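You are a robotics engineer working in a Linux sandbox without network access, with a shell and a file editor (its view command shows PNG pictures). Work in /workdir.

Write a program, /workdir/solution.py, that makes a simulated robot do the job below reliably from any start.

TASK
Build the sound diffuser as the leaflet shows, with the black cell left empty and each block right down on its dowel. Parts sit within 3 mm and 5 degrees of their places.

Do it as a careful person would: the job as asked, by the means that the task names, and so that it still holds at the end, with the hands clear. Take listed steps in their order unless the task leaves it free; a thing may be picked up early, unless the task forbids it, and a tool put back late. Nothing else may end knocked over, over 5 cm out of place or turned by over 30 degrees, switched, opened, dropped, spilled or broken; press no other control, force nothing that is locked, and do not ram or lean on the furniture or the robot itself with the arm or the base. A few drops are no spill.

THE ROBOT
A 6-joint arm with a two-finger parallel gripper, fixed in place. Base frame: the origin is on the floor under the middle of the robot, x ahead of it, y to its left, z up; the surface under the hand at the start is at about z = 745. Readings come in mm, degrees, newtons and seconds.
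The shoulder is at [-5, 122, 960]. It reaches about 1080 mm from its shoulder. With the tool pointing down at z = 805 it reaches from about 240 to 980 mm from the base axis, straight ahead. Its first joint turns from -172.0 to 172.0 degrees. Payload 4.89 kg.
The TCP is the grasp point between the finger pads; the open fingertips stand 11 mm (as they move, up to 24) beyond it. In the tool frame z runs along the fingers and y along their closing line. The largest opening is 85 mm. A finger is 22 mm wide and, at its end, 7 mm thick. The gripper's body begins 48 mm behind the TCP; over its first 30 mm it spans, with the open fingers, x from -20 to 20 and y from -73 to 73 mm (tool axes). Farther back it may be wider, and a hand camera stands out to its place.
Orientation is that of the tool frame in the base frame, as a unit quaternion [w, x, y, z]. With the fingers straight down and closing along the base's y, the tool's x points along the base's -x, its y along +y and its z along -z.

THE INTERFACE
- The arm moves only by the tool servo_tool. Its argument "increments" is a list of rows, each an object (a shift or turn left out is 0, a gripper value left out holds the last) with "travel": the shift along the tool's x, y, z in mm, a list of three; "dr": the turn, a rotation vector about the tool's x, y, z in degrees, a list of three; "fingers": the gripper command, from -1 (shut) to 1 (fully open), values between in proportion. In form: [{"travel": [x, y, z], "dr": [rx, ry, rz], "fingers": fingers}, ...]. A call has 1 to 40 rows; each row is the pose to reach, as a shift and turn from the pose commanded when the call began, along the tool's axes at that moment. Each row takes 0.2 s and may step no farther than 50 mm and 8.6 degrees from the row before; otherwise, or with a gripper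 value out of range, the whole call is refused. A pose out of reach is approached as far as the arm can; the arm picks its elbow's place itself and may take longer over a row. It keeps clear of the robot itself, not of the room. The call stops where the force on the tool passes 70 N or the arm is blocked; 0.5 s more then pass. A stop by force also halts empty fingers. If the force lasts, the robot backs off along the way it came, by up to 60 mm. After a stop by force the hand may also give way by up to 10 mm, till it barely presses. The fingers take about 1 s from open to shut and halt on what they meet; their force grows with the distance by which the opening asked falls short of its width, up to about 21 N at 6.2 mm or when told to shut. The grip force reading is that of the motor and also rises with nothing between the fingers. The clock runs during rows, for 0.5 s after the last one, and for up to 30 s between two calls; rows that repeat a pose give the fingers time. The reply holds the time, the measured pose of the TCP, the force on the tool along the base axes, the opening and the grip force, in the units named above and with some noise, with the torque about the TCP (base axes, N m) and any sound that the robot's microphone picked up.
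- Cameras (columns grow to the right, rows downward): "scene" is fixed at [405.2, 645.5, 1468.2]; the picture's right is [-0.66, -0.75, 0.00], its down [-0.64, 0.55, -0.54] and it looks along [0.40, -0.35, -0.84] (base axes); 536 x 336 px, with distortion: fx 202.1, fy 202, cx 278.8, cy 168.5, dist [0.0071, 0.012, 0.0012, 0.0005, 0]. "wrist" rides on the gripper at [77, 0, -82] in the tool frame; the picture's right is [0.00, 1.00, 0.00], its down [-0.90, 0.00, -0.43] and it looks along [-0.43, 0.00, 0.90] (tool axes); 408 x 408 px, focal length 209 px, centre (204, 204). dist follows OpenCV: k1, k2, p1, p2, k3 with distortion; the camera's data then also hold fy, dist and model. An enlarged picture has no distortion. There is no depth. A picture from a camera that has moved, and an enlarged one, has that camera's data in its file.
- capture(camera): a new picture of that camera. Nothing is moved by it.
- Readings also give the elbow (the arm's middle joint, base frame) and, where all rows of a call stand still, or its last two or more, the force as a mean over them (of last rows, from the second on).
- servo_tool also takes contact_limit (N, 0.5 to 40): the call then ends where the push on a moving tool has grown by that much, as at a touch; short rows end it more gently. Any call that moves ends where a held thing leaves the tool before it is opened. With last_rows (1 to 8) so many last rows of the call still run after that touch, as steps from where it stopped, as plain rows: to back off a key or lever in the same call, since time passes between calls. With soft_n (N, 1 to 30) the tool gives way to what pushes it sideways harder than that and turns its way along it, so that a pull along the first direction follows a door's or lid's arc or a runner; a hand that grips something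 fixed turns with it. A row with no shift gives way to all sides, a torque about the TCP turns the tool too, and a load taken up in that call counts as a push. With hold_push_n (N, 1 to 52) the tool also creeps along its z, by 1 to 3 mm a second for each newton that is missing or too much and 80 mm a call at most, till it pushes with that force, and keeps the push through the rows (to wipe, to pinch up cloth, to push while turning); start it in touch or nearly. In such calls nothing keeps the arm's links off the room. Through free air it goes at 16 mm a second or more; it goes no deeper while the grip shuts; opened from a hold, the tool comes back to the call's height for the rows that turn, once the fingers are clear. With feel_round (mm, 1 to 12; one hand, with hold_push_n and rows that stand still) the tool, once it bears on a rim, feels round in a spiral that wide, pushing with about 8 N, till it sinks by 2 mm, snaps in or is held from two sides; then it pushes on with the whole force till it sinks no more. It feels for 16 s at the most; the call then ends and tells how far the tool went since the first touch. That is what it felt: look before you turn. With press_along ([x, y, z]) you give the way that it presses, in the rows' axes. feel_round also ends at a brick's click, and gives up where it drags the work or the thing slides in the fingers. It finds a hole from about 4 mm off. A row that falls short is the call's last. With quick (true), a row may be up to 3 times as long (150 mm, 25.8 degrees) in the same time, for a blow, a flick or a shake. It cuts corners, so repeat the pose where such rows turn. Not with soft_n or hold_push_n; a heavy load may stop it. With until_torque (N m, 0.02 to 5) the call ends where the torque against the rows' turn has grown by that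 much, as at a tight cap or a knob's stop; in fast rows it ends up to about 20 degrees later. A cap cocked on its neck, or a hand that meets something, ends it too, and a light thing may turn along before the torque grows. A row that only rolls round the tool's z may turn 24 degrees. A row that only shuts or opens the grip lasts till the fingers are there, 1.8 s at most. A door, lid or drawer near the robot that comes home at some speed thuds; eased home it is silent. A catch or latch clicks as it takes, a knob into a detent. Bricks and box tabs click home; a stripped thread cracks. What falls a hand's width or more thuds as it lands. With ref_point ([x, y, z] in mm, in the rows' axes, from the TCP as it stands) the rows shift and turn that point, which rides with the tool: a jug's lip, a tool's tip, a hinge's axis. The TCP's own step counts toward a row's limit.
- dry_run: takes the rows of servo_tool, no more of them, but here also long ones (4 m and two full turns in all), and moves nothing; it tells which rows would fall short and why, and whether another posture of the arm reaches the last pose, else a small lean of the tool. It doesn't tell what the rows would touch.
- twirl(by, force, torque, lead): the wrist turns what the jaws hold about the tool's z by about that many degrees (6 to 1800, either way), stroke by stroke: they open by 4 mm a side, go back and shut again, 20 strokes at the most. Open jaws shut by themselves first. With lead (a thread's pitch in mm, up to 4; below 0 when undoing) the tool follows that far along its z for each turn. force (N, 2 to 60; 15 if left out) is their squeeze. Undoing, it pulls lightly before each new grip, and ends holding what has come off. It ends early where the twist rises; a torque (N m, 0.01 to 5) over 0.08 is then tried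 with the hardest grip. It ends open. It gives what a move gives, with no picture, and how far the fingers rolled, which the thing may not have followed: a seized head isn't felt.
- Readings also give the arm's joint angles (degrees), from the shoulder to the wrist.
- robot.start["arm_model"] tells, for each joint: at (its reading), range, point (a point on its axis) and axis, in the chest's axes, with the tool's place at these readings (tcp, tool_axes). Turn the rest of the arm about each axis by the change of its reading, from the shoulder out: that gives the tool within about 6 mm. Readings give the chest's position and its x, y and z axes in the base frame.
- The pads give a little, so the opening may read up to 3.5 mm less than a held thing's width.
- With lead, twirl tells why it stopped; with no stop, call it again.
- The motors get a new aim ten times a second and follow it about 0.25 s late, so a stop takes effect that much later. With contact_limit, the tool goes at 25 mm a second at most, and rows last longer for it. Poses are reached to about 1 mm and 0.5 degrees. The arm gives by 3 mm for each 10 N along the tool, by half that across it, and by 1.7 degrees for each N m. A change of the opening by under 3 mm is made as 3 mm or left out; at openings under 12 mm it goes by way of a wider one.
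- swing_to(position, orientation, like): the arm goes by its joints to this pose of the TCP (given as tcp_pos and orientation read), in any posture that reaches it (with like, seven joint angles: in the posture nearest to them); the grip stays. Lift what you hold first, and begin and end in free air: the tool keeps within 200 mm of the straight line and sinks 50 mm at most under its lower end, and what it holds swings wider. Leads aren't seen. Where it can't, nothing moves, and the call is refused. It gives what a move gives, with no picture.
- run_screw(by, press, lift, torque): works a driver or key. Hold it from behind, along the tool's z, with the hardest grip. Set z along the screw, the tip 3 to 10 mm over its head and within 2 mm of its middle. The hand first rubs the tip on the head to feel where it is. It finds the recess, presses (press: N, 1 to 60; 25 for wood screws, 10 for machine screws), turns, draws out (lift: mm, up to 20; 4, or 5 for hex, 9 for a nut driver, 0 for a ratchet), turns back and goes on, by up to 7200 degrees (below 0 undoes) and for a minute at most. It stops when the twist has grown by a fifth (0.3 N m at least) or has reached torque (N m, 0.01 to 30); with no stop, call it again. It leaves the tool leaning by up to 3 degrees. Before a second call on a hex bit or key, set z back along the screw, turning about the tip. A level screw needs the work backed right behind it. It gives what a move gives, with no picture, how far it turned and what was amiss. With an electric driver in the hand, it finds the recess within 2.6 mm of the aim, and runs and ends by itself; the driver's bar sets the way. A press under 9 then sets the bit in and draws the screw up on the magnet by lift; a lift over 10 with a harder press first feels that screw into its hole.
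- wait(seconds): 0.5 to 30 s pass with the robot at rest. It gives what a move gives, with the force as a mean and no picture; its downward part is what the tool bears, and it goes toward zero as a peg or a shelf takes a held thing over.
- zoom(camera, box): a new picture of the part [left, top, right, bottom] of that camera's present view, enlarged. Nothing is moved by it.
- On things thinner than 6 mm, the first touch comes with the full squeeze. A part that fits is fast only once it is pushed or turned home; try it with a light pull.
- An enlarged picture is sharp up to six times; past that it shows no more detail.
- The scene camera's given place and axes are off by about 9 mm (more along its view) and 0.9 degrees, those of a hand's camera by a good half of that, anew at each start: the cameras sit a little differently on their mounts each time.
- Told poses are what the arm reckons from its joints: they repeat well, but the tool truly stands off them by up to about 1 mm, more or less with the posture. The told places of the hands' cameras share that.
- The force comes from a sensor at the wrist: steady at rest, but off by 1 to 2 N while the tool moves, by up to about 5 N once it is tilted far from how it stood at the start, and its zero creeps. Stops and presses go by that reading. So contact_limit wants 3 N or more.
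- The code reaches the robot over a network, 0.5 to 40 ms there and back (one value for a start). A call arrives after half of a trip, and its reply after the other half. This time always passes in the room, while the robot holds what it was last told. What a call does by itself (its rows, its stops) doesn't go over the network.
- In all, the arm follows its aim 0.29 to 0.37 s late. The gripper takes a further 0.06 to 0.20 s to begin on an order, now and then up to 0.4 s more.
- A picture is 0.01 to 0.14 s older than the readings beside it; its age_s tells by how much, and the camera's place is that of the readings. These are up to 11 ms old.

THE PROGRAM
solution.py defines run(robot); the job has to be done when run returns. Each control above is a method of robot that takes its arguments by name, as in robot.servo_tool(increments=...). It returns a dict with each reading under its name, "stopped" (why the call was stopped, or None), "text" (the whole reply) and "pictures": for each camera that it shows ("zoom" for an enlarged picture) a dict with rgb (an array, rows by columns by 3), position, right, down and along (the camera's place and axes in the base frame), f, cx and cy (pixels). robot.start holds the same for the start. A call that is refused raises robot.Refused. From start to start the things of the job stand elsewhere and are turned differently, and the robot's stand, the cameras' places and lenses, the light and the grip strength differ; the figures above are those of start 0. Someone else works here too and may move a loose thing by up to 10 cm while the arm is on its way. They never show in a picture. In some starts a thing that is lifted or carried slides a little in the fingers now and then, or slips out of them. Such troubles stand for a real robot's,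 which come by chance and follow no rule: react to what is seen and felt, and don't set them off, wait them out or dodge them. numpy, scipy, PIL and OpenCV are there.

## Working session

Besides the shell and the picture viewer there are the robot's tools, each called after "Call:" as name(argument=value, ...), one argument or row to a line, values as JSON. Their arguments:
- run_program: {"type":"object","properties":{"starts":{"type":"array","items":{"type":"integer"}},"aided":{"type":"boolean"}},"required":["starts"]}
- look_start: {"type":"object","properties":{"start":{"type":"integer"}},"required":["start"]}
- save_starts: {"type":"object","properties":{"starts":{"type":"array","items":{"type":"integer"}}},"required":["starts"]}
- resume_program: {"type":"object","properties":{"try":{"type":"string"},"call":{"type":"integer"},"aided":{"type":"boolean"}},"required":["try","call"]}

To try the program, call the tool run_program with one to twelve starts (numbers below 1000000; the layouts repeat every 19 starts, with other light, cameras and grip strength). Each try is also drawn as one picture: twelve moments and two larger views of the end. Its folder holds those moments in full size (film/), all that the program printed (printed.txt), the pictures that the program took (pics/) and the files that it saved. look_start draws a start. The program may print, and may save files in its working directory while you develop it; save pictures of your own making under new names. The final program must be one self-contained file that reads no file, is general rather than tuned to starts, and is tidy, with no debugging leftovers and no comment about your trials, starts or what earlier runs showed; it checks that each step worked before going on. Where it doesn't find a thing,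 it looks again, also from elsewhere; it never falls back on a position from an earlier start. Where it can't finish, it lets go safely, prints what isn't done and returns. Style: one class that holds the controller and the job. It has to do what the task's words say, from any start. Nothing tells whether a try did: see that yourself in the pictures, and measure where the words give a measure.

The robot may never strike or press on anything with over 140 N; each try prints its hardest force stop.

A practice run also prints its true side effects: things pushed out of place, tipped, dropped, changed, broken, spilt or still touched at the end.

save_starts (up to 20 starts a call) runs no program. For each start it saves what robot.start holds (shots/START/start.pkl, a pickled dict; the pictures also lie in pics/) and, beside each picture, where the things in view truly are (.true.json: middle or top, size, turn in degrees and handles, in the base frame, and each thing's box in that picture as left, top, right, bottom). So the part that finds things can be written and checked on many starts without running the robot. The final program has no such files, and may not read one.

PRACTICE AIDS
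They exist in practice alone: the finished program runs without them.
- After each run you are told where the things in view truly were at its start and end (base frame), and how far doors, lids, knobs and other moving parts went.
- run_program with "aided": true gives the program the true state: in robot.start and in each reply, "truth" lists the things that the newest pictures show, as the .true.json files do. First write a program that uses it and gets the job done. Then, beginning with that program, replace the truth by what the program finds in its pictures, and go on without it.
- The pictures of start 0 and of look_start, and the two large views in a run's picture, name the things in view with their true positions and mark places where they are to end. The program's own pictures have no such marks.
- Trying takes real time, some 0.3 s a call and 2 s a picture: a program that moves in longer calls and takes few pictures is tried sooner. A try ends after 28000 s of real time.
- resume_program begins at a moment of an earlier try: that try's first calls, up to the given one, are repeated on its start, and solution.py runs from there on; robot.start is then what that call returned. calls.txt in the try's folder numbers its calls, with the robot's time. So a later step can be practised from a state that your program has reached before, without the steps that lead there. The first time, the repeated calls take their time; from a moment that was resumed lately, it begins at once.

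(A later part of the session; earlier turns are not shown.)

Call:
run_program(
  starts=[48213,77777,130551,204987,315006,420420,531999,650123,777001,900017],
)

```text
start 48213: the program ran to its end; ended at 582 s after 304 calls; force stops 0; side effects: none; picture: runs/025_start48213/film.png
truly, at the start (base frame, mm): diffuser board middle [676.0, 290.0, 759.0], turned -90.0 degrees; short diffuser block middle [486.0, 323.0, 760.0], turned 107.0 degrees; short diffuser block middle [559.0, 154.0, 760.0], turned -82.0 degrees; medium diffuser block middle [632.0, 431.0, 771.0], turned -98.0 degrees; short diffuser block middle [644.0, 72.0, 760.0], turned -16.0 degrees; long diffuser block middle [767.0, 427.0, 782.0], turned -86.0 degrees; short diffuser block middle [734.0, 52.0, 760.0], turned 152.0 degrees; long diffuser block middle [565.0, 552.0, 782.0], turned 3.0 degrees; medium diffuser block middle [477.0, 126.0, 771.0], turned 70.0 degrees; medium diffuser block middle [645.0, 525.0, 771.0], turned -66.0 degrees; longest diffuser block middle [632.0, 1.0, 793.0], turned -94.0 degrees; medium diffuser block middle [790.0, 501.0, 771.0], turned -102.0 degrees; longest diffuser block middle [718.0, 145.0, 793.0], turned -93.0 degrees; long diffuser block middle [581.0, 644.0, 782.0], turned 15.0 degrees; long diffuser block middle [468.0, -57.0, 782.0], turned 138.0 degrees; longest diffuser block middle [725.0, 582.0, 793.0], turned -19.0 degrees
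truly, at the end (base frame, mm): diffuser board middle [676.0, 290.0, 759.0], turned -90.0 degrees; short diffuser block middle [655.0, 311.0, 775.0], turned 91.0 degrees; short diffuser block middle [614.0, 310.0, 775.0], turned -89.0 degrees; medium diffuser block middle [614.0, 269.0, 786.0], turned -89.0 degrees; short diffuser block middle [737.0, 352.0, 775.0], turned 1.0 degrees; long diffuser block middle [655.0, 229.0, 797.0], turned 1.0 degrees; short diffuser block middle [737.0, 270.0, 775.0], turned -179.0 degrees; long diffuser block middle [614.0, 228.0, 797.0], turned 91.0 degrees; medium diffuser block middle [696.0, 229.0, 786.0], turned 1.0 degrees; medium diffuser block middle [737.0, 229.0, 786.0], turned -90.0 degrees; longest diffuser block middle [696.0, 311.0, 808.0], turned 1.0 degrees; medium diffuser block middle [696.0, 270.0, 786.0], turned -179.0 degrees; longest diffuser block middle [656.0, 269.0, 808.0], turned -90.0 degrees; long diffuser block middle [655.0, 351.0, 797.0], turned 1.0 degrees; long diffuser block middle [736.0, 311.0, 797.0], turned -89.0 degrees; longest diffuser block middle [696.0, 352.0, 808.0], turned -89.0 degrees
The diffuser is built.

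start 77777: the program ran to its end; ended at 485 s after 260 calls; force stops 0; side effects: none; picture: runs/025_start77777/film.png
truly, at the start (base frame, mm): diffuser board middle [676.0, 290.0, 759.0], turned -90.0 degrees; short diffuser block middle [486.0, 323.0, 760.0], turned 107.0 degrees; short diffuser block middle [559.0, 154.0, 760.0], turned -82.0 degrees; medium diffuser block middle [632.0, 431.0, 771.0], turned -98.0 degrees; short diffuser block middle [644.0, 72.0, 760.0], turned -16.0 degrees; long diffuser block middle [767.0, 427.0, 782.0], turned -86.0 degrees; short diffuser block middle [734.0, 52.0, 760.0], turned 152.0 degrees; long diffuser block middle [565.0, 552.0, 782.0], turned 3.0 degrees; medium diffuser block middle [477.0, 126.0, 771.0], turned 70.0 degrees; medium diffuser block middle [645.0, 525.0, 771.0], turned -66.0 degrees; longest diffuser block middle [632.0, 1.0, 793.0], turned -94.0 degrees; medium diffuser block middle [790.0, 501.0, 771.0], turned -102.0 degrees; longest diffuser block middle [718.0, 145.0, 793.0], turned -93.0 degrees; long diffuser block middle [581.0, 644.0, 782.0], turned 15.0 degrees; long diffuser block middle [468.0, -57.0, 782.0], turned 138.0 degrees; longest diffuser block middle [725.0, 582.0, 793.0], turned -19.0 degrees
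truly, at the end (base frame, mm): diffuser board middle [676.0, 290.0, 759.0], turned -90.0 degrees; short diffuser block middle [655.0, 311.0, 775.0], turned 90.0 degrees; short diffuser block middle [614.0, 311.0, 775.0], turned -90.0 degrees; medium diffuser block middle [614.0, 270.0, 786.0], turned -89.0 degrees; short diffuser block middle [737.0, 352.0, 775.0], turned 1.0 degrees; long diffuser block middle [656.0, 229.0, 797.0], turned 0.0 degrees; short diffuser block middle [737.0, 271.0, 775.0], turned -180.0 degrees; long diffuser block middle [615.0, 228.0, 797.0], turned 91.0 degrees; medium diffuser block middle [697.0, 229.0, 786.0], turned 0.0 degrees; medium diffuser block middle [738.0, 230.0, 786.0], turned -90.0 degrees; longest diffuser block middle [696.0, 311.0, 808.0], turned -180.0 degrees; medium diffuser block middle [696.0, 270.0, 786.0], turned -179.0 degrees; longest diffuser block middle [655.0, 270.0, 808.0], turned -89.0 degrees; long diffuser block middle [655.0, 352.0, 797.0], turned 0.0 degrees; long diffuser block middle [737.0, 311.0, 797.0], turned -180.0 degrees; longest diffuser block middle [696.0, 352.0, 808.0], turned -90.0 degrees
The diffuser is built.

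start 130551: the program ran to its end; ended at 529 s after 273 calls; force stops 0; side effects: none; picture: runs/025_start130551/film.png
truly, at the start (base frame, mm): diffuser board middle [759.0, 258.0, 759.0], turned -84.0 degrees; short diffuser block middle [490.0, 259.0, 760.0], turned -169.0 degrees; short diffuser block middle [613.0, 181.0, 760.0], turned -78.0 degrees; medium diffuser block middle [659.0, 409.0, 771.0], turned -115.0 degrees; short diffuser block middle [749.0, 115.0, 760.0], turned -83.0 degrees; long diffuser block middle [847.0, 419.0, 782.0], turned -68.0 degrees; short diffuser block middle [853.0, 117.0, 760.0], turned -90.0 degrees; long diffuser block middle [587.0, 461.0, 782.0], turned -119.0 degrees; medium diffuser block middle [591.0, 13.0, 771.0], turned -94.0 degrees; medium diffuser block middle [776.0, 404.0, 771.0], turned -16.0 degrees; longest diffuser block middle [719.0, 52.0, 793.0], turned -104.0 degrees; medium diffuser block middle [857.0, 511.0, 771.0], turned -101.0 degrees; longest diffuser block middle [839.0, 23.0, 793.0], turned -57.0 degrees; long diffuser block middle [711.0, 610.0, 782.0], turned 166.0 degrees; long diffuser block middle [563.0, 115.0, 782.0], turned 73.0 degrees; longest diffuser block middle [536.0, 634.0, 793.0], turned 179.0 degrees
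truly, at the end (base frame, mm): diffuser board middle [759.0, 258.0, 759.0], turned -84.0 degrees; short diffuser block middle [696.0, 271.0, 775.0], turned -173.0 degrees; short diffuser block middle [736.0, 276.0, 775.0], turned -84.0 degrees; medium diffuser block middle [782.0, 240.0, 786.0], turned 97.0 degrees; short diffuser block middle [823.0, 245.0, 775.0], turned 6.0 degrees; long diffuser block middle [705.0, 190.0, 797.0], turned 6.0 degrees; short diffuser block middle [814.0, 326.0, 775.0], turned -84.0 degrees; long diffuser block middle [818.0, 286.0, 797.0], turned -84.0 degrees; medium diffuser block middle [700.0, 230.0, 786.0], turned -84.0 degrees; medium diffuser block middle [787.0, 200.0, 786.0], turned -84.0 degrees; longest diffuser block middle [777.0, 281.0, 808.0], turned 7.0 degrees; medium diffuser block middle [827.0, 204.0, 786.0], turned -174.0 degrees; longest diffuser block middle [773.0, 321.0, 808.0], turned 7.0 degrees; long diffuser block middle [746.0, 195.0, 797.0], turned 97.0 degrees; long diffuser block middle [732.0, 317.0, 797.0], turned 97.0 degrees; longest diffuser block middle [742.0, 236.0, 808.0], turned 97.0 degrees
The diffuser is built.

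start 204987: the program ran to its end; ended at 496 s after 252 calls; force stops 0; side effects: none; picture: runs/025_start204987/film.png
truly, at the start (base frame, mm): diffuser board middle [260.0, 629.0, 759.0], turned 176.0 degrees; short diffuser block middle [410.0, 732.0, 760.0], turned 42.0 degrees; short diffuser block middle [215.0, 862.0, 760.0], turned 179.0 degrees; medium diffuser block middle [417.0, 657.0, 771.0], turned -178.0 degrees; short diffuser block middle [119.0, 737.0, 760.0], turned -93.0 degrees; long diffuser block middle [405.0, 573.0, 782.0], turned -26.0 degrees; short diffuser block middle [103.0, 596.0, 760.0], turned 151.0 degrees; long diffuser block middle [447.0, 839.0, 782.0], turned 157.0 degrees; medium diffuser block middle [138.0, 857.0, 771.0], turned -170.0 degrees; medium diffuser block middle [495.0, 757.0, 771.0], turned -147.0 degrees; longest diffuser block middle [17.0, 690.0, 793.0], turned -163.0 degrees; medium diffuser block middle [497.0, 566.0, 771.0], turned -139.0 degrees; longest diffuser block middle [28.0, 617.0, 793.0], turned -64.0 degrees; long diffuser block middle [610.0, 778.0, 782.0], turned 156.0 degrees; long diffuser block middle [1.0, 851.0, 782.0], turned 8.0 degrees; longest diffuser block middle [585.0, 684.0, 793.0], turned 61.0 degrees
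truly, at the end (base frame, mm): diffuser board middle [260.0, 629.0, 759.0], turned 176.0 degrees; short diffuser block middle [235.0, 569.0, 775.0], turned 86.0 degrees; short diffuser block middle [286.0, 689.0, 775.0], turned 86.0 degrees; medium diffuser block middle [195.0, 572.0, 786.0], turned -94.0 degrees; short diffuser block middle [317.0, 563.0, 775.0], turned -94.0 degrees; long diffuser block middle [324.0, 644.0, 797.0], turned -4.0 degrees; short diffuser block middle [283.0, 648.0, 775.0], turned 176.0 degrees; long diffuser block middle [204.0, 695.0, 797.0], turned 86.0 degrees; medium diffuser block middle [198.0, 614.0, 786.0], turned 86.0 degrees; medium diffuser block middle [238.0, 611.0, 786.0], turned -94.0 degrees; longest diffuser block middle [242.0, 651.0, 808.0], turned 176.0 degrees; medium diffuser block middle [245.0, 692.0, 786.0], turned -94.0 degrees; longest diffuser block middle [280.0, 607.0, 808.0], turned -4.0 degrees; long diffuser block middle [201.0, 654.0, 797.0], turned -4.0 degrees; long diffuser block middle [276.0, 566.0, 797.0], turned -4.0 degrees; longest diffuser block middle [321.0, 604.0, 808.0], turned -4.0 degrees
The diffuser is built.

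start 315006: the program ran to its end; ended at 637 s after 236 calls; force stops 0; side effects: none; picture: runs/025_start315006/film.png
truly, at the start (base frame, mm): diffuser board middle [758.0, -118.0, 759.0], turned -166.0 degrees; short diffuser block middle [860.0, -274.0, 760.0], turned 66.0 degrees; short diffuser block middle [845.0, 61.0, 760.0], turned 102.0 degrees; medium diffuser block middle [703.0, -279.0, 771.0], turned 75.0 degrees; short diffuser block middle [717.0, 56.0, 760.0], turned 90.0 degrees; long diffuser block middle [635.0, -271.0, 782.0], turned 91.0 degrees; short diffuser block middle [634.0, 54.0, 760.0], turned 91.0 degrees; long diffuser block middle [848.0, -353.0, 782.0], turned 119.0 degrees; medium diffuser block middle [1005.0, 85.0, 771.0], turned 6.0 degrees; medium diffuser block middle [771.0, -313.0, 771.0], turned 91.0 degrees; longest diffuser block middle [755.0, 120.0, 793.0], turned 72.0 degrees; medium diffuser block middle [700.0, -376.0, 771.0], turned 90.0 degrees; longest diffuser block middle [666.0, 151.0, 793.0], turned -55.0 degrees; long diffuser block middle [891.0, -441.0, 782.0], turned 120.0 degrees; long diffuser block middle [738.0, 205.0, 782.0], turned -138.0 degrees; longest diffuser block middle [596.0, -375.0, 793.0], turned -78.0 degrees
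truly, at the end (base frame, mm): diffuser board middle [758.0, -119.0, 759.0], turned -166.0 degrees; short diffuser block middle [860.0, -274.0, 760.0], turned 66.0 degrees; short diffuser block middle [845.0, 61.0, 760.0], turned 102.0 degrees; medium diffuser block middle [703.0, -279.0, 771.0], turned 75.0 degrees; short diffuser block middle [717.0, 56.0, 760.0], turned 90.0 degrees; long diffuser block middle [635.0, -271.0, 782.0], turned 91.0 degrees; short diffuser block middle [753.0, -183.0, 775.0], turned 103.0 degrees; long diffuser block middle [848.0, -353.0, 782.0], turned 119.0 degrees; medium diffuser block middle [1005.0, 85.0, 771.0], turned 6.0 degrees; medium diffuser block middle [771.0, -313.0, 771.0], turned 91.0 degrees; longest diffuser block middle [755.0, 120.0, 793.0], turned 72.0 degrees; medium diffuser block middle [700.0, -376.0, 771.0], turned 90.0 degrees; longest diffuser block middle [666.0, 151.0, 793.0], turned -55.0 degrees; long diffuser block middle [891.0, -441.0, 782.0], turned 120.0 degrees; long diffuser block middle [738.0, 205.0, 782.0], turned -138.0 degrees; longest diffuser block middle [596.0, -375.0, 793.0], turned -78.0 degrees
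Not done: blocks still to be set: 3 short, 4 medium, 4 long, 3 longest.

start 420420: the program ran to its end; ended at 753 s after 379 calls; force stops 0; side effects: none; picture: runs/025_start420420/film.png
truly, at the start (base frame, mm): diffuser board middle [758.0, 303.0, 759.0], turned -91.0 degrees; short diffuser block middle [595.0, 418.0, 760.0], turned -29.0 degrees; short diffuser block middle [574.0, 209.0, 760.0], turned -119.0 degrees; medium diffuser block middle [729.0, 452.0, 771.0], turned -47.0 degrees; short diffuser block middle [704.0, 151.0, 760.0], turned -69.0 degrees; long diffuser block middle [804.0, 439.0, 782.0], turned -105.0 degrees; short diffuser block middle [810.0, 166.0, 760.0], turned 97.0 degrees; long diffuser block middle [644.0, 497.0, 782.0], turned -93.0 degrees; medium diffuser block middle [486.0, 125.0, 771.0], turned 47.0 degrees; medium diffuser block middle [723.0, 548.0, 771.0], turned -86.0 degrees; longest diffuser block middle [699.0, 50.0, 793.0], turned -97.0 degrees; medium diffuser block middle [791.0, 528.0, 771.0], turned 91.0 degrees; longest diffuser block middle [781.0, 98.0, 793.0], turned -95.0 degrees; long diffuser block middle [645.0, 588.0, 782.0], turned -142.0 degrees; long diffuser block middle [519.0, 25.0, 782.0], turned -179.0 degrees; longest diffuser block middle [783.0, 609.0, 793.0], turned -101.0 degrees
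truly, at the end (base frame, mm): diffuser board middle [758.0, 304.0, 759.0], turned -91.0 degrees; short diffuser block middle [820.0, 365.0, 775.0], turned 179.0 degrees; short diffuser block middle [819.0, 283.0, 775.0], turned 179.0 degrees; medium diffuser block middle [696.0, 284.0, 786.0], turned -91.0 degrees; short diffuser block middle [696.0, 326.0, 775.0], turned 0.0 degrees; long diffuser block middle [738.0, 366.0, 797.0], turned -90.0 degrees; short diffuser block middle [737.0, 325.0, 775.0], turned 178.0 degrees; long diffuser block middle [820.0, 324.0, 797.0], turned 179.0 degrees; medium diffuser block middle [778.0, 284.0, 786.0], turned 90.0 degrees; medium diffuser block middle [778.0, 242.0, 786.0], turned 0.0 degrees; longest diffuser block middle [778.0, 324.0, 808.0], turned -1.0 degrees; medium diffuser block middle [819.0, 242.0, 786.0], turned 179.0 degrees; longest diffuser block middle [738.0, 284.0, 808.0], turned -91.0 degrees; long diffuser block middle [696.0, 244.0, 797.0], turned 180.0 degrees; long diffuser block middle [736.0, 243.0, 797.0], turned -90.0 degrees; longest diffuser block middle [780.0, 366.0, 808.0], turned 179.0 degrees
The diffuser is built.

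start 531999: the program ran to its end; ended at 475 s after 252 calls; force stops 0; side effects: none; picture: runs/025_start531999/film.png
truly, at the start (base frame, mm): diffuser board middle [655.0, 251.0, 759.0], turned -180.0 degrees; short diffuser block middle [416.0, 372.0, 760.0], turned 178.0 degrees; short diffuser block middle [511.0, 168.0, 760.0], turned -112.0 degrees; medium diffuser block middle [664.0, 415.0, 771.0], turned -113.0 degrees; short diffuser block middle [665.0, 115.0, 760.0], turned -90.0 degrees; long diffuser block middle [733.0, 402.0, 782.0], turned -72.0 degrees; short diffuser block middle [772.0, 91.0, 760.0], turned -71.0 degrees; long diffuser block middle [552.0, 456.0, 782.0], turned -85.0 degrees; medium diffuser block middle [457.0, 49.0, 771.0], turned 8.0 degrees; medium diffuser block middle [621.0, 507.0, 771.0], turned -59.0 degrees; longest diffuser block middle [596.0, 52.0, 793.0], turned -63.0 degrees; medium diffuser block middle [764.0, 547.0, 771.0], turned 135.0 degrees; longest diffuser block middle [683.0, 47.0, 793.0], turned -107.0 degrees; long diffuser block middle [601.0, 636.0, 782.0], turned 13.0 degrees; long diffuser block middle [692.0, -20.0, 782.0], turned 74.0 degrees; longest diffuser block middle [668.0, 622.0, 793.0], turned 0.0 degrees
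truly, at the end (base frame, mm): diffuser board middle [654.0, 251.0, 759.0], turned -180.0 degrees; short diffuser block middle [634.0, 190.0, 775.0], turned -90.0 degrees; short diffuser block middle [716.0, 190.0, 775.0], turned -90.0 degrees; medium diffuser block middle [593.0, 230.0, 786.0], turned -179.0 degrees; short diffuser block middle [674.0, 271.0, 775.0], turned -90.0 degrees; long diffuser block middle [716.0, 272.0, 797.0], turned -90.0 degrees; short diffuser block middle [674.0, 312.0, 775.0], turned 0.0 degrees; long diffuser block middle [592.0, 312.0, 797.0], turned -89.0 degrees; medium diffuser block middle [593.0, 189.0, 786.0], turned -90.0 degrees; medium diffuser block middle [633.0, 231.0, 786.0], turned 1.0 degrees; longest diffuser block middle [715.0, 231.0, 808.0], turned 0.0 degrees; medium diffuser block middle [633.0, 313.0, 786.0], turned -179.0 degrees; longest diffuser block middle [675.0, 231.0, 808.0], turned -180.0 degrees; long diffuser block middle [592.0, 271.0, 797.0], turned 90.0 degrees; long diffuser block middle [675.0, 190.0, 797.0], turned 91.0 degrees; longest diffuser block middle [633.0, 271.0, 808.0], turned -90.0 degrees
The diffuser is built.

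start 650123: the program ran to its end; ended at 483 s after 247 calls; force stops 0; side effects: none; picture: runs/025_start650123/film.png
truly, at the start (base frame, mm): diffuser board middle [808.0, 323.0, 759.0], turned -98.0 degrees; short diffuser block middle [628.0, 333.0, 760.0], turned -103.0 degrees; short diffuser block middle [683.0, 143.0, 760.0], turned -95.0 degrees; medium diffuser block middle [732.0, 471.0, 771.0], turned -85.0 degrees; short diffuser block middle [779.0, 154.0, 760.0], turned -96.0 degrees; long diffuser block middle [885.0, 474.0, 782.0], turned -86.0 degrees; short diffuser block middle [869.0, 163.0, 760.0], turned -155.0 degrees; long diffuser block middle [612.0, 527.0, 782.0], turned -71.0 degrees; medium diffuser block middle [658.0, 77.0, 771.0], turned 25.0 degrees; medium diffuser block middle [728.0, 576.0, 771.0], turned -88.0 degrees; longest diffuser block middle [759.0, 40.0, 793.0], turned -125.0 degrees; medium diffuser block middle [857.0, 549.0, 771.0], turned -71.0 degrees; longest diffuser block middle [912.0, 76.0, 793.0], turned -104.0 degrees; long diffuser block middle [584.0, 619.0, 782.0], turned -32.0 degrees; long diffuser block middle [781.0, -42.0, 782.0], turned -84.0 degrees; longest diffuser block middle [753.0, 676.0, 793.0], turned -131.0 degrees
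truly, at the end (base frame, mm): diffuser board middle [808.0, 323.0, 759.0], turned -98.0 degrees; short diffuser block middle [790.0, 346.0, 775.0], turned -98.0 degrees; short diffuser block middle [877.0, 376.0, 775.0], turned -98.0 degrees; medium diffuser block middle [820.0, 260.0, 786.0], turned -8.0 degrees; short diffuser block middle [866.0, 295.0, 775.0], turned -97.0 degrees; long diffuser block middle [795.0, 387.0, 797.0], turned -98.0 degrees; short diffuser block middle [749.0, 352.0, 775.0], turned -98.0 degrees; long diffuser block middle [872.0, 336.0, 797.0], turned -97.0 degrees; medium diffuser block middle [825.0, 300.0, 786.0], turned 82.0 degrees; medium diffuser block middle [861.0, 254.0, 786.0], turned -98.0 degrees; longest diffuser block middle [831.0, 340.0, 808.0], turned -8.0 degrees; medium diffuser block middle [744.0, 310.0, 786.0], turned -8.0 degrees; longest diffuser block middle [785.0, 306.0, 808.0], turned 172.0 degrees; long diffuser block middle [779.0, 264.0, 797.0], turned -97.0 degrees; long diffuser block middle [738.0, 270.0, 797.0], turned -97.0 degrees; longest diffuser block middle [836.0, 381.0, 808.0], turned -97.0 degrees
The diffuser is built.

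start 777001: the program ran to its end; ended at 818 s after 407 calls; force stops 0; side effects: none; picture: runs/025_start777001/film.png
truly, at the start (base frame, mm): diffuser board middle [260.0, 629.0, 759.0], turned 176.0 degrees; short diffuser block middle [410.0, 732.0, 760.0], turned 42.0 degrees; short diffuser block middle [215.0, 862.0, 760.0], turned 179.0 degrees; medium diffuser block middle [417.0, 657.0, 771.0], turned -178.0 degrees; short diffuser block middle [119.0, 737.0, 760.0], turned -93.0 degrees; long diffuser block middle [405.0, 573.0, 782.0], turned -26.0 degrees; short diffuser block middle [103.0, 596.0, 760.0], turned 151.0 degrees; long diffuser block middle [447.0, 839.0, 782.0], turned 157.0 degrees; medium diffuser block middle [138.0, 857.0, 771.0], turned -170.0 degrees; medium diffuser block middle [495.0, 757.0, 771.0], turned -147.0 degrees; longest diffuser block middle [17.0, 690.0, 793.0], turned -163.0 degrees; medium diffuser block middle [497.0, 566.0, 771.0], turned -139.0 degrees; longest diffuser block middle [28.0, 617.0, 793.0], turned -64.0 degrees; long diffuser block middle [610.0, 778.0, 782.0], turned 156.0 degrees; long diffuser block middle [1.0, 851.0, 782.0], turned 8.0 degrees; longest diffuser block middle [585.0, 684.0, 793.0], turned 61.0 degrees
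truly, at the end (base frame, mm): diffuser board middle [261.0, 629.0, 759.0], turned 176.0 degrees; short diffuser block middle [236.0, 569.0, 775.0], turned 86.0 degrees; short diffuser block middle [286.0, 689.0, 775.0], turned 86.0 degrees; medium diffuser block middle [195.0, 572.0, 786.0], turned -94.0 degrees; short diffuser block middle [318.0, 562.0, 775.0], turned -94.0 degrees; long diffuser block middle [323.0, 645.0, 797.0], turned -4.0 degrees; short diffuser block middle [283.0, 648.0, 775.0], turned 176.0 degrees; long diffuser block middle [204.0, 695.0, 797.0], turned 86.0 degrees; medium diffuser block middle [198.0, 613.0, 786.0], turned 86.0 degrees; medium diffuser block middle [239.0, 610.0, 786.0], turned -94.0 degrees; longest diffuser block middle [280.0, 607.0, 808.0], turned -94.0 degrees; medium diffuser block middle [245.0, 692.0, 786.0], turned -4.0 degrees; longest diffuser block middle [242.0, 650.0, 808.0], turned -94.0 degrees; long diffuser block middle [201.0, 653.0, 797.0], turned 176.0 degrees; long diffuser block middle [277.0, 566.0, 797.0], turned -4.0 degrees; longest diffuser block middle [321.0, 604.0, 808.0], turned -4.0 degrees
The diffuser is built.

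start 900017: the program ran to its end; ended at 782 s after 374 calls; force stops 0; side effects: none; picture: runs/025_start900017/film.png
truly, at the start (base frame, mm): diffuser board middle [554.0, -456.0, 759.0], turned -66.0 degrees; short diffuser block middle [477.0, -267.0, 760.0], turned -173.0 degrees; short diffuser block middle [386.0, -535.0, 760.0], turned -146.0 degrees; medium diffuser block middle [661.0, -337.0, 771.0], turned -131.0 degrees; short diffuser block middle [431.0, -582.0, 760.0], turned -119.0 degrees; long diffuser block middle [716.0, -383.0, 782.0], turned -142.0 degrees; short diffuser block middle [505.0, -648.0, 760.0], turned -142.0 degrees; long diffuser block middle [576.0, -220.0, 782.0], turned -100.0 degrees; medium diffuser block middle [310.0, -436.0, 771.0], turned -83.0 degrees; medium diffuser block middle [686.0, -243.0, 771.0], turned -162.0 degrees; longest diffuser block middle [379.0, -653.0, 793.0], turned -156.0 degrees; medium diffuser block middle [751.0, -296.0, 771.0], turned -115.0 degrees; longest diffuser block middle [453.0, -688.0, 793.0], turned 112.0 degrees; long diffuser block middle [627.0, -141.0, 782.0], turned -107.0 degrees; long diffuser block middle [244.0, -660.0, 782.0], turned 167.0 degrees; longest diffuser block middle [843.0, -236.0, 793.0], turned -109.0 degrees
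truly, at the end (base frame, mm): diffuser board middle [554.0, -456.0, 759.0], turned -66.0 degrees; short diffuser block middle [618.0, -449.0, 775.0], turned -156.0 degrees; short diffuser block middle [489.0, -463.0, 775.0], turned -65.0 degrees; medium diffuser block middle [634.0, -486.0, 786.0], turned -65.0 degrees; short diffuser block middle [584.0, -375.0, 775.0], turned -155.0 degrees; long diffuser block middle [602.0, -412.0, 797.0], turned 114.0 degrees; short diffuser block middle [526.0, -446.0, 775.0], turned -156.0 degrees; long diffuser block middle [560.0, -521.0, 797.0], turned -66.0 degrees; medium diffuser block middle [581.0, -466.0, 786.0], turned -155.0 degrees; medium diffuser block middle [506.0, -500.0, 786.0], turned 114.0 degrees; longest diffuser block middle [543.0, -484.0, 808.0], turned -66.0 degrees; medium diffuser block middle [597.0, -503.0, 786.0], turned -66.0 degrees; longest diffuser block middle [564.0, -429.0, 808.0], turned 25.0 degrees; long diffuser block middle [522.0, -537.0, 797.0], turned 114.0 degrees; long diffuser block middle [510.0, -408.0, 797.0], turned 24.0 degrees; longest diffuser block middle [547.0, -391.0, 808.0], turned -66.0 degrees
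The diffuser is built.
```

```bash
cd /workdir; ls runs | tail -15; ls runs/025_start315006; cat runs/025_start315006/printed.txt | tail; cat runs/025_start315006/calls.txt | awk '{print $2}' | cut -c1 | tr -d '\n'
```

```text
024_start1985
024_start2005
024_start2026
024_start2046
024_start2070
025_start130551
025_start204987
025_start315006
025_start420420
025_start48213
025_start531999
025_start650123
025_start777001
025_start77777
025_start900017
calls.txt
film
film.png
pics
printed.txt
solution.py
Not done: blocks still to be set: 3 short, 4 medium, 4 long, 3 longest.
44669991111112222223333444444555566667777888899991111111111111111111111111111111111122222222222222222222222222223333333333333333333333333333333333334444444444444444444444444444444455555555555555555555555555555555555555556666666666666666
```

```bash
cd /workdir; sed -n 1,520p main.py
```

```text
"""Builds the sound diffuser: reads the leaflet's map and sets each block on its dowel.

Lengths are in mm and angles in degrees. A pose is a 4 x 4 matrix in the base frame. A set of
boxes is a pair: their poses, and their half sizes followed by a rounding radius.
"""
import functools
import itertools
from collections import Counter
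from types import SimpleNamespace

import cv2
import numpy as np
from scipy.spatial.transform import Rotation

# The blocks, in the order of the leaflet's steps: cream, teal, brown and orange.
NAMES = ('short', 'medium', 'long', 'longest')
LENGTHS = (30.0, 52.0, 74.0, 96.0)
WIDTH = 40.0
BLACK = -1

# The board; heights count from the table.
TABLE = 745.0
PITCH = 41.0
RIM_INNER, RIM_OUTER = 82.5, 94.5
PLATE_TOP, RIM_TOP, DOWEL_TOP = 15.0, 25.0, 29.0
CELLS = list(itertools.product(range(4), repeat=2))

# The leaflet: its frame is on the table, under the map's middle in the plane of the leaning card.
CARD_RIGHT, CARD_LEFT, CARD_HEIGHT, CARD_LEAN = 85.0, -365.0, 310.0, 30.0
MAP_HEIGHT, MAP_SIZE = 70.5, 103.3

# The fingers' openings: the most, to go round a block, and to let go of one.
OPEN, WIDE, RELEASE = 85.0, 60.0, 49.0

# How far to either side of the board the table is surveyed, and how tall an unseen thing may be.
SURVEYED, TALLEST = 620.0, 330.0

CEILING = max(LENGTHS) + 20  # the height that clears every block
HOVER = 22.0  # how far over its way in a block is looked at
MOST_TILT = 63.0  # of the hand
BERTH = 290.0  # how far off a block may be and still be in the way of a leaning hand
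MOST_BLUR = 4.5  # the most that a pixel may span on a block that is measured
ASIDES = ((0, 0), (1, 0), (-1, 0), (0, 1), (0, -1), (1, 1), (-1, -1), (1, -1), (-1, 1))
STAND, LIE, DRAG = 'stand', 'lie', 'drag'
UP = np.array([0.0, 0.0, 1.0])

# Points on the three faces and nine edges that a cube shows to an eye beyond its corner (1, 1, 1).
FACE_PROBES = np.array([np.roll((1, a, b), axis) for axis in range(3)
                        for a in (-0.65, 0, 0.65) for b in (-0.65, 0, 0.65)])
EDGE_PROBES = np.array([[np.roll((along, a, b), axis) for along in (-0.72, -0.24, 0.24, 0.72)]
                        for axis in range(3) for a, b in ((1, 1), (1, -1), (-1, 1))])


def poses(positions, turns):
    result = np.tile(np.eye(4), (len(positions), 1, 1))
    result[:, :3, :3] = Rotation.from_rotvec(turns, degrees=True).as_matrix()
    result[:, :3, 3] = positions
    return result


def pose(position=(0, 0, 0), turn=(0, 0, 0)):
    result = np.eye(4)
    result[:3, :3] = cv2.Rodrigues(np.radians(np.array(turn, float)))[0]
    result[:3, 3] = position
    return result


YAWS = poses(np.zeros((9, 3)), np.arange(0, 90, 10)[:, None] * UP)
QUARTERS = poses(np.zeros((4, 3)), np.arange(0, 360, 90)[:, None] * UP)


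def tool_pose(position, heading, lean=0.0):
    """The tool pointing down, its camera facing the heading, its tip leaning that way."""
    return pose(position, (0, 0, heading)) @ pose(turn=(0, 180 - lean, 0))


def shifted(frame, by):
    return pose(by) @ frame


def nudged(frame, by):
    """The frame shifted by by[:3] and turned about its own origin by by[3:], in base axes."""
    result = pose(turn=by[3:]) @ frame
    result[:3, 3] = frame[:3, 3] + by[:3]
    return result


def difference(goal, frame):
    """The nudge that takes the frame to the goal."""
    turn = Rotation.from_matrix(goal[:3, :3] @ frame[:3, :3].T).as_rotvec(degrees=True)
    return np.r_[goal[:3, 3] - frame[:3, 3], turn]


def is_at(frame, seat):
    """Whether a block's pose is that of the seat, but for quarter turns."""
    error = min((difference(frame, turned) for turned in seat @ QUARTERS), key=np.linalg.norm)
    return np.linalg.norm(error[:3]) < 2.8 and np.linalg.norm(error[3:]) < 4


def transform(frame, points):
    return np.asarray(points, float) @ frame[:3, :3].T + frame[:3, 3]


def bearing(vector):
    return float(np.degrees(np.arctan2(vector[1], vector[0])))


def unit(vectors):
    return vectors / (np.linalg.norm(vectors, axis=-1, keepdims=True) + 1e-9)


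def first_of(results):
    return next((result for result in results if result is not None), None)


def ramp(values, zero, one):
    return np.clip((values - zero) / (one - zero), 0, 1)


def boxes(frame, *spans):
    """Boxes that lie along the frame's axes, each as (x from, x to, y from, y to, z from, z to)."""
    spans = np.array(spans, float).reshape(-1, 3, 2)
    frames = np.tile(frame, (len(spans), 1, 1))
    frames[:, :3, 3] = transform(frame, spans.mean(2))
    return frames, np.c_[abs(spans[..., 1] - spans[..., 0]) / 2, np.zeros(len(spans))]


def rod(start, end, radius):
    along = unit(end - start)
    side = unit(np.cross(along, np.eye(3)[abs(along).argmin()]))
    frame = np.eye(4)
    frame[:3] = np.c_[along, side, np.cross(along, side), (start + end) / 2]
    return frame[None], np.array([[np.linalg.norm(end - start) / 2, 0, 0, radius]])


def joined(sets):
    sets = [(np.zeros((0, 4, 4)), np.zeros((0, 4)))] + list(sets)
    return np.concatenate([s[0] for s in sets]), np.concatenate([s[1] for s in sets])


def lowest(solid):
    frames, sizes = solid
    return float((frames[:, 2, 3] - (abs(frames[:, 2, :3]) * sizes[:, :3]).sum(1) - sizes[:, 3]).min())


def gap(first, second, enough=25.0):
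    """The least distance between two sets of boxes, by separating axes; below 0 they overlap."""
    (frames_a, sizes_a), (frames_b, sizes_b) = first, second
    apart = frames_b[None, :, :3, 3] - frames_a[:, None, :3, 3]
    bound_a = np.linalg.norm(sizes_a[:, :3], axis=1) + sizes_a[:, 3]
    bound_b = np.linalg.norm(sizes_b[:, :3], axis=1) + sizes_b[:, 3]
    i, j = np.nonzero(np.linalg.norm(apart, axis=2) - bound_a[:, None] - bound_b < enough)
    if not len(i):
        return enough
    a, b = frames_a[i, :3, :3], frames_b[j, :3, :3]
    rows_a, rows_b = a.transpose(0, 2, 1), b.transpose(0, 2, 1)
    crossed = np.cross(rows_a[:, :, None], rows_b[:, None]).reshape(-1, 9, 3)
    crossed = np.where(np.linalg.norm(crossed, axis=2, keepdims=True) > 1e-3, unit(crossed),
                       rows_a[:, :1])
    axes = np.concatenate([rows_a, rows_b, crossed], axis=1)
    spaces = (abs(axes @ apart[i, j, :, None]) - abs(axes @ a) @ sizes_a[i, :3, None]
              - abs(axes @ b) @ sizes_b[j, :3, None])
    return float(min(enough, (spaces.max((1, 2)) - sizes_a[i, 3] - sizes_b[j, 3]).min()))


def hits(eye, ways, solid, margin=1.0):
    """How far along each way from the eye the first of the boxes lies, in lengths of that way."""
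    frames, sizes = solid
    start = (eye - frames[:, :3, 3])[:, None] @ frames[:, :3, :3]
    ways = ways @ frames[:, :3, :3] + 1e-9
    half = sizes[:, None, :3] + margin
    low, high = (-half - start) / ways, (half - start) / ways
    enter, leave = np.minimum(low, high).max(2), np.maximum(low, high).min(2)
    return np.where((enter < leave) & (enter > 0), enter, np.inf).min(0, initial=np.inf)


def sample(image, pixels):
    grid = np.asarray(pixels, np.float32).reshape(-1, pixels.shape[-2], 2)
    values = cv2.remap(image, grid, None, cv2.INTER_LINEAR, borderMode=cv2.BORDER_REPLICATE)
    return values.reshape(pixels.shape[:-1] + image.shape[2:])


def half_size(kind):
    return np.array([WIDTH, WIDTH, LENGTHS[kind]]) / 2


def block_box(kind, frame):
    return frame[None], np.r_[half_size(kind), 0][None]


def loose_block(kind, frame, doubt=np.inf, seen_from=None):
    """A block that isn't set: its pose, how unsure that is, from where it was measured, and the room it needs."""
    return SimpleNamespace(kind=kind, pose=frame, doubt=doubt, seen_from=seen_from, berth=0.0)


def fingertip(opening):
    """How far the fingertips stand beyond the TCP; they swing on links as they shut."""
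    return float(np.sqrt(57.5 ** 2 - (opening / 2 - 5.7) ** 2)) - 33.2


def finger_boxes(tool, opening):
    inner, tip = opening / 2, fingertip(opening)
    spans = [(-20, 20, -73, 73, -103, -48)]
    for side in (-1, 1):
        for wide, near, far, top, bottom in ((11.5, 0, 7.5, 39, 0), (8, 0, 15, 42, 6.5),
                                             (14, -2, 21, 48, 38), (16, -8, 36, 65, 44)):
            spans.append((-wide, wide, side * (inner + near), side * (inner + far),
                          tip - top, tip - bottom))
    return boxes(tool, *spans)


def hand_boxes(tool, opening):
    """The fingers, the gripper's neck, the housing on its back, the camera and its bracket."""
    return joined([finger_boxes(tool, opening),
                   boxes(tool, (-39, 39, -39, 39, -170, -103), (-57, -32, -19, 19, -131, -86),
                         (64, 107, -20, 20, -124, -76), (38, 70, -10, 10, -135, -108))])


PAD = np.array([(x, 0, fingertip(WIDTH) - z) for x in np.arange(-10.5, 11) for z in np.arange(0.5, 34)])


def hold_on(kind, tool):
    """How deep the pads lie on a block on average, for a tool pose in the block's frame."""
    return (abs(transform(tool, PAD)) < half_size(kind)).all(1).sum() / 22


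@functools.lru_cache(None)
def grips(kind):
    """The ways to hold a block across its width. With no lean the fingers point at its hole's end."""
    half, loads = half_size(kind), []
    for lean in range(-170, 181, 10):
        sin, cos = np.sin(np.radians(lean)), np.cos(np.radians(lean))
        pinches = [(0, 0, np.sign(cos) * (half[2] - depth + 10 * abs(cos) + 11.5 * abs(sin)))
                   for depth in ((32, 26, 19.5, 16) if kind else (22, 17.5, 14))]
        if abs(sin) > 0.6:
            pinches += [(np.sign(sin) * (depth - half[0] - 10 * abs(sin) - 11.5 * abs(cos)), 0, along)
                        for depth in (28, 20, 14) for along in (0, 12 - half[2], half[2] - 12)]
        for pinch in pinches:
            tool = tool_pose(pinch, 0, lean) @ pose((0, 0, 10 - fingertip(WIDTH)))
            hold = hold_on(kind, tool)
            if hold >= 13.5 and gap(finger_boxes(tool, WIDTH + 1), block_box(kind, np.eye(4))) > 0:
                loads.append(SimpleNamespace(kind=kind, tool=tool, grip=np.linalg.inv(tool), lean=lean, hold=hold))
    return loads


class DiffuserBuilder:
    """The controller and the job."""

    def __init__(self, robot):
        self.robot = robot
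        self.note(robot.start)
        self.aim = self.tool.copy()
        self.measure_arm(robot.start)
        self.mount_error = np.eye(4)
        self.tint = None
        self.table = TABLE
        self.board = None
        self.black_cell = None
        self.leaflet = None
        self.card_left = CARD_LEFT
        self.pattern = None
        self.loose = []
        self.placed = {}
        self.held = None
        self.spots = []
        self.failures = []
        self.amiss = None
        self.dice = np.random.default_rng(0)

    # ---------------------------------------------------------------- the arm

    def note(self, reply):
        w, x, y, z = reply['orientation']
        self.tool = pose(reply['tcp_pos'], Rotation.from_quat([x, y, z, w]).as_rotvec(degrees=True))
        self.opening = float(reply['finger_gap'])

    def measure_arm(self, start):
        """Takes the links' lengths and the camera's mount from the start's readings."""
        model = start['arm_model']
        chest = np.array(start['chest position'])
        base, shoulder, _, elbow, first, second, third = np.array(model['point']) + chest
        across = np.array(model['axis'][1])
        tool = pose(np.array(model['tcp']) + chest,
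                    Rotation.from_matrix(np.array(model['tool_axes']).T).as_rotvec(degrees=True))
        self.arm = SimpleNamespace(
            base=base, aside=(shoulder - base) @ across, offset=(second - base) @ across,
            upper=np.linalg.norm(np.cross(elbow - shoulder, across)),
            fore=np.linalg.norm(np.cross(first - elbow, across)),
            wrist=(third - second) @ unit(np.cross(tool[:3, 2], across)),
            hand=(tool[:3, 3] - second) @ tool[:3, 2])
        self.mount = np.linalg.inv(self.tool) @ self.told_pose(start['pictures']['wrist'])

    def posture(self, tool, least_bend=18.0):
        """The arm's joints for a tool pose, or None where that is out of easy reach."""
        arm = self.arm
        centre = tool[:3, 3] - arm.hand * tool[:3, 2]
        out = centre - arm.base
        radius = np.hypot(out[0], out[1])
        if radius < 2 * abs(arm.offset) or -tool[2, 2] < np.cos(np.radians(MOST_TILT + 18 - least_bend)):
            return None
        swing = np.arctan2(out[1], out[0]) - np.arcsin(arm.offset / radius)
        ahead = np.array([np.cos(swing), np.sin(swing), 0])
        across = np.array([-ahead[1], ahead[0], 0])
        link = unit(np.cross(tool[:3, 2], across))
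        wrist = centre - arm.wrist * link - arm.offset * across
        far, high = (wrist - arm.base) @ ahead, wrist[2] - arm.base[2]
        cosine = (far ** 2 + high ** 2 - arm.upper ** 2 - arm.fore ** 2) / (2 * arm.upper * arm.fore)
        roll = bearing([-link @ tool[:3, 0], link @ tool[:3, 1]])
        if not -0.85 < cosine < np.cos(np.radians(least_bend)) or abs(roll) > 190 - least_bend:
            return None
        bend = np.arccos(cosine)
        lean = np.arctan2(far, high) - np.arctan2(arm.fore * np.sin(bend), arm.upper + arm.fore * cosine)
        elbow = arm.base + arm.upper * (np.sin(lean) * ahead + np.cos(lean) * UP)
        return SimpleNamespace(heading=np.degrees(swing) - roll, roll=roll, elbow=elbow, wrist=wrist,
                               centre=centre, link=link, across=across)

    def arm_boxes(self, tool, joints):
        knuckle = joints.wrist + self.arm.offset * joints.across
        aside = self.arm.aside * joints.across
        return joined([rod(self.arm.base + aside, joints.elbow + aside, 56),
                       rod(joints.elbow, joints.elbow + aside, 60), rod(joints.elbow, joints.wrist, 48),
                       rod(joints.wrist - 42 * joints.across, knuckle, 44),
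                       rod(knuckle - 42 * joints.link, joints.centre, 44),
                       rod(joints.centre - 35 * tool[:3, 2], tool[:3, 3] - 150 * tool[:3, 2], 42)])

    def within_reach(self, tool):
        """The pose, shifted toward the robot or away from it as far as is needed to reach it."""
        inward = unit((self.arm.base - tool[:3, 3]) * (1, 1, 0))
        for by in sorted(range(-150, 400, 10), key=abs):
            if self.posture(shifted(tool, inward * by)):
                return shifted(tool, inward * by)
        return None

    def servo(self, path, opening=None, touch=None):
        """Runs through the poses, a row each. Tells whether nothing stopped the arm."""
        path = list(path)
        while path:
            rows = []
            for frame in path[:40]:
                step = difference(np.linalg.inv(self.aim) @ frame, np.eye(4))
                if np.linalg.norm(step[3:]) > 160:
                    break
                rows.append({'travel': step[:3].tolist(), 'dr': step[3:].tolist()})
                if opening is not None:
                    rows[-1]['fingers'] = float(np.clip(2 * opening / OPEN - 1, -1, 1))
            options = {} if touch is None else {'contact_limit': touch}
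            reply = self.robot.servo_tool(increments=rows, **options)
            self.note(reply)
            self.track_aim([self.aim] + path[:len(rows)], bool(reply['stopped']))
            if reply['stopped']:
                return False
            path = path[len(rows):]
        return True

    def track_aim(self, path, stopped):
        """Keeps the pose that is commanded, from which the next call's rows count."""
        aim = path[-1]
        if stopped:
            between = [nudged(a, difference(b, a) * share) for a, b in zip(path, path[1:])
                       for share in np.linspace(0, 1, 9)]
            aim = min(between, key=lambda frame: np.linalg.norm(difference(self.tool, frame)))
        error = difference(self.tool, aim)
        near = np.linalg.norm(error[:3]) < 2.0 and np.linalg.norm(error[3:]) < 1.0
        self.aim = nudged(aim, error * (0.25 if near else 1.0))

    def leg(self, start, goal, step=32.0, gentle=True):
        """Poses along a straight line, turning the way that the wrist's range allows."""
        first, last = self.posture(start, 0), self.posture(goal, 0)
        spin = last.heading - first.heading if first and last else 0.0
        rest = difference(nudged(goal, np.r_[0, 0, 0, 0, 0, -spin]), start)
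        turn = np.hypot(abs(spin) + abs(rest[5]), np.linalg.norm(rest[3:5]))
        count = max(np.linalg.norm(rest[:3]) / step, turn / 7.5, 1e-3)
        if gentle:
            rows = np.arange(int(np.ceil(count + 1.2)))
            weights = np.minimum(1, 0.35 * (1 + np.minimum(rows, rows[::-1])))
            weights = np.r_[weights, [0.35] * int(np.ceil(max(0, count - weights.sum()) / 0.35))]
        else:
            weights = np.ones(int(np.ceil(count)))
        return [nudged(nudged(start, rest * share), np.r_[0, 0, 0, 0, 0, spin * share])
                for share in np.cumsum(weights) / weights.sum()]

    def line(self, goal, step=32.0, opening=None, touch=None):
        return self.servo(self.leg(self.aim, goal, step, touch is None), opening, touch)

    def rise_by(self, rise):
        goal = shifted(self.aim, UP * rise)
        nearer = self.within_reach(goal)
        self.line(goal if nearer is None else nearer)

    def set_fingers(self, opening):
        for _ in range(3):
            self.servo([self.aim], opening)
            if opening == 0 or abs(self.opening - opening) < 3.5:
                break

    # ---------------------------------------------------------------- keeping clear

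    def rim_boxes(self):
        return joined(boxes(side, (RIM_INNER, RIM_OUTER, -RIM_OUTER, RIM_OUTER, 0, RIM_TOP))
                      for side in self.board @ QUARTERS)

    def plate_box(self):
        return boxes(self.board, (-RIM_OUTER, RIM_OUTER, -RIM_OUTER, RIM_OUTER, 0, PLATE_TOP))

    def board_boxes(self):
        free = [cell for cell in CELLS if cell != self.black_cell and cell not in self.placed]
        dowels = [(x - 4, x + 4, y - 4, y + 4, PLATE_TOP, DOWEL_TOP)
                  for x, y in (np.reshape(free, (-1, 2)) - 1.5) * PITCH]
        return joined([self.plate_box(), self.rim_boxes(), boxes(self.board, *dowels)])

    def solid_boxes(self, but_cell=None):
        """The things that stay put, less the dowels, which a block may have inside it."""
        return joined([self.plate_box(), self.rim_boxes(), self.placed_boxes(but_cell), self.leaflet_boxes()])

    def placed_boxes(self, but=None):
        return joined(block_box(kind, self.seat(cell, kind))
                      for cell, kind in self.placed.items() if cell != but)

    def loose_boxes(self, but=()):
        return joined(block_box(block.kind, block.pose) for block in self.loose
                      if not any(block is other for other in but))

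    def card(self):
        return self.leaflet @ pose(turn=(90 - CARD_LEAN, 0, 0))

    def leaflet_boxes(self, margin=0.0):
        if self.leaflet is None:
            return joined([])
        sides = (self.card_left - margin, CARD_RIGHT + margin)
        return joined([boxes(self.leaflet, (*sides, 0, 170, 0, 8)),
                       boxes(self.card(), (*sides, 0, CARD_HEIGHT + 2 * margin, -12, margin)),
                       boxes(self.leaflet, (sides[0] + 100, sides[1] - 100, 120, 170, 0, 200))])

    def unseen_boxes(self):
        """The space beyond the surveyed table to either side, unless the robot stands there."""
        if self.leaflet is None:
            return joined([])
        frame = shifted(self.leaflet, (self.board - self.leaflet)[:3, 3])
        robot = transform(np.linalg.inv(frame), self.arm.base)[0]
        return joined(boxes(frame, (side * SURVEYED, side * 2 * SURVEYED, -300, 400, 0, TALLEST))
                      for side in (-1, 1) if side * robot < SURVEYED - 200)

    def obstacles(self, but=()):
        if self.board is None:
            return joined([])
        return joined([self.board_boxes(), self.placed_boxes(), self.loose_boxes(but),
                       self.leaflet_boxes(3.0), self.unseen_boxes()])

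    def seat(self, cell, kind):
        """The pose of a block that is right down in the cell."""
        x, y = (np.array(cell) - 1.5) * PITCH
        return self.board @ pose((x, y, PLATE_TOP + LENGTHS[kind] / 2))

    def moving_boxes(self, tool, opening, load):
        parts = [hand_boxes(tool, opening)]
        if load is not None:
            parts.append(block_box(load.kind, tool @ load.grip))
        return joined(parts)

    def clearance(self, path, opening, obstacles, load=None, least_bend=18.0):
        """The room that the arm, the hand and its load have along the poses."""
        parts, room, last = [], np.inf, None
        for tool in path:
            joints = self.posture(tool, least_bend)
            if joints is None or (last and abs(joints.roll - last.roll) > 90):
                return -np.inf
            last, arm = joints, self.arm_boxes(tool, joints)
            parts += [arm, self.moving_boxes(tool, opening, load)]
            room = min(room, lowest(hand_boxes(tool, opening)) - self.table, lowest(arm) - self.table - 12)
        return min(room, gap(joined(parts), obstacles))

    def route(self, goal, opening):
        """A way to the goal: up, across above everything that is loose, and down."""
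        obstacles = self.obstacles()
        ends = (self.aim, goal)
        rooms = [self.clearance([end], opening, obstacles, self.held, 5.0) for end in ends]
        if rooms[1] < 0.5:
            return None
        step = 32.0 if self.held is None else 26.0
        if np.linalg.norm(difference(goal, self.aim) * (1, 1, 0, 1, 1, 1)) < 25:
            direct = self.leg(self.aim, goal, step)
            if self.clearance(direct, opening, obstacles, self.held, 10.0) >= min(*rooms, 4) - 0.5:
                return direct
        ceiling = self.table + (CEILING if self.leaflet is not None else TALLEST)
        floors = [end[2, 3] + max(0, ceiling - lowest(self.moving_boxes(end, opening, self.held)))
                  for end in ends]
        for wanted in (20.0, 6.0):
            for extra in (0, 20, 50, 100, 160, 230, 300):
                tops = [self.within_reach(shifted(end, UP * (max(floor, min(floors) + extra) - end[2, 3])))
                        for end, floor in zip(ends, floors)]
                if tops[0] is None or tops[1] is None:
                    continue
                for detour in self.detours(*tops):
                    corners = [self.aim, tops[0], *detour, tops[1], goal]
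                    legs = [self.leg(a, b, step) if np.linalg.norm(difference(b, a)) > 0.5 else []
                            for a, b in zip(corners, corners[1:])]
                    needs = ([min(rooms[0], 4) - 0.5] + [min(wanted, *rooms) - 0.5] * (len(legs) - 2)
                             + [min(rooms[1], 4) - 0.5])
                    if all(not leg or self.clearance(leg, opening, obstacles, self.held, 10.0) >= need
                           for leg, need in zip(legs, needs)):
                        return sum(legs, []) or [goal]
        return None

    def detours(self, start, goal):
        """Ways across: straight, with the hand upright, round the robot, or bowed out from the leaflet."""
        yield []
        corners = [self.within_reach(tool_pose(end[:3, 3], self.posture(end).heading)) for end in (start, goal)]
        if corners[0] is not None and corners[1] is not None:
            yield corners
        middle = self.leg(start, goal, 10.0, False)
        middle = middle[len(middle) // 2]
        outward = (middle[:3, 3] - self.arm.base) * (1, 1, 0)
        ways = [unit(outward)] if np.linalg.norm(outward) < 600 else []
        if self.leaflet is not None:
            ways.append(-self.leaflet[:3, 1])
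        for way in ways:
            corner = self.within_reach(shifted(middle, 110 * way))
            if corner is not None:
                yield [corner]
```

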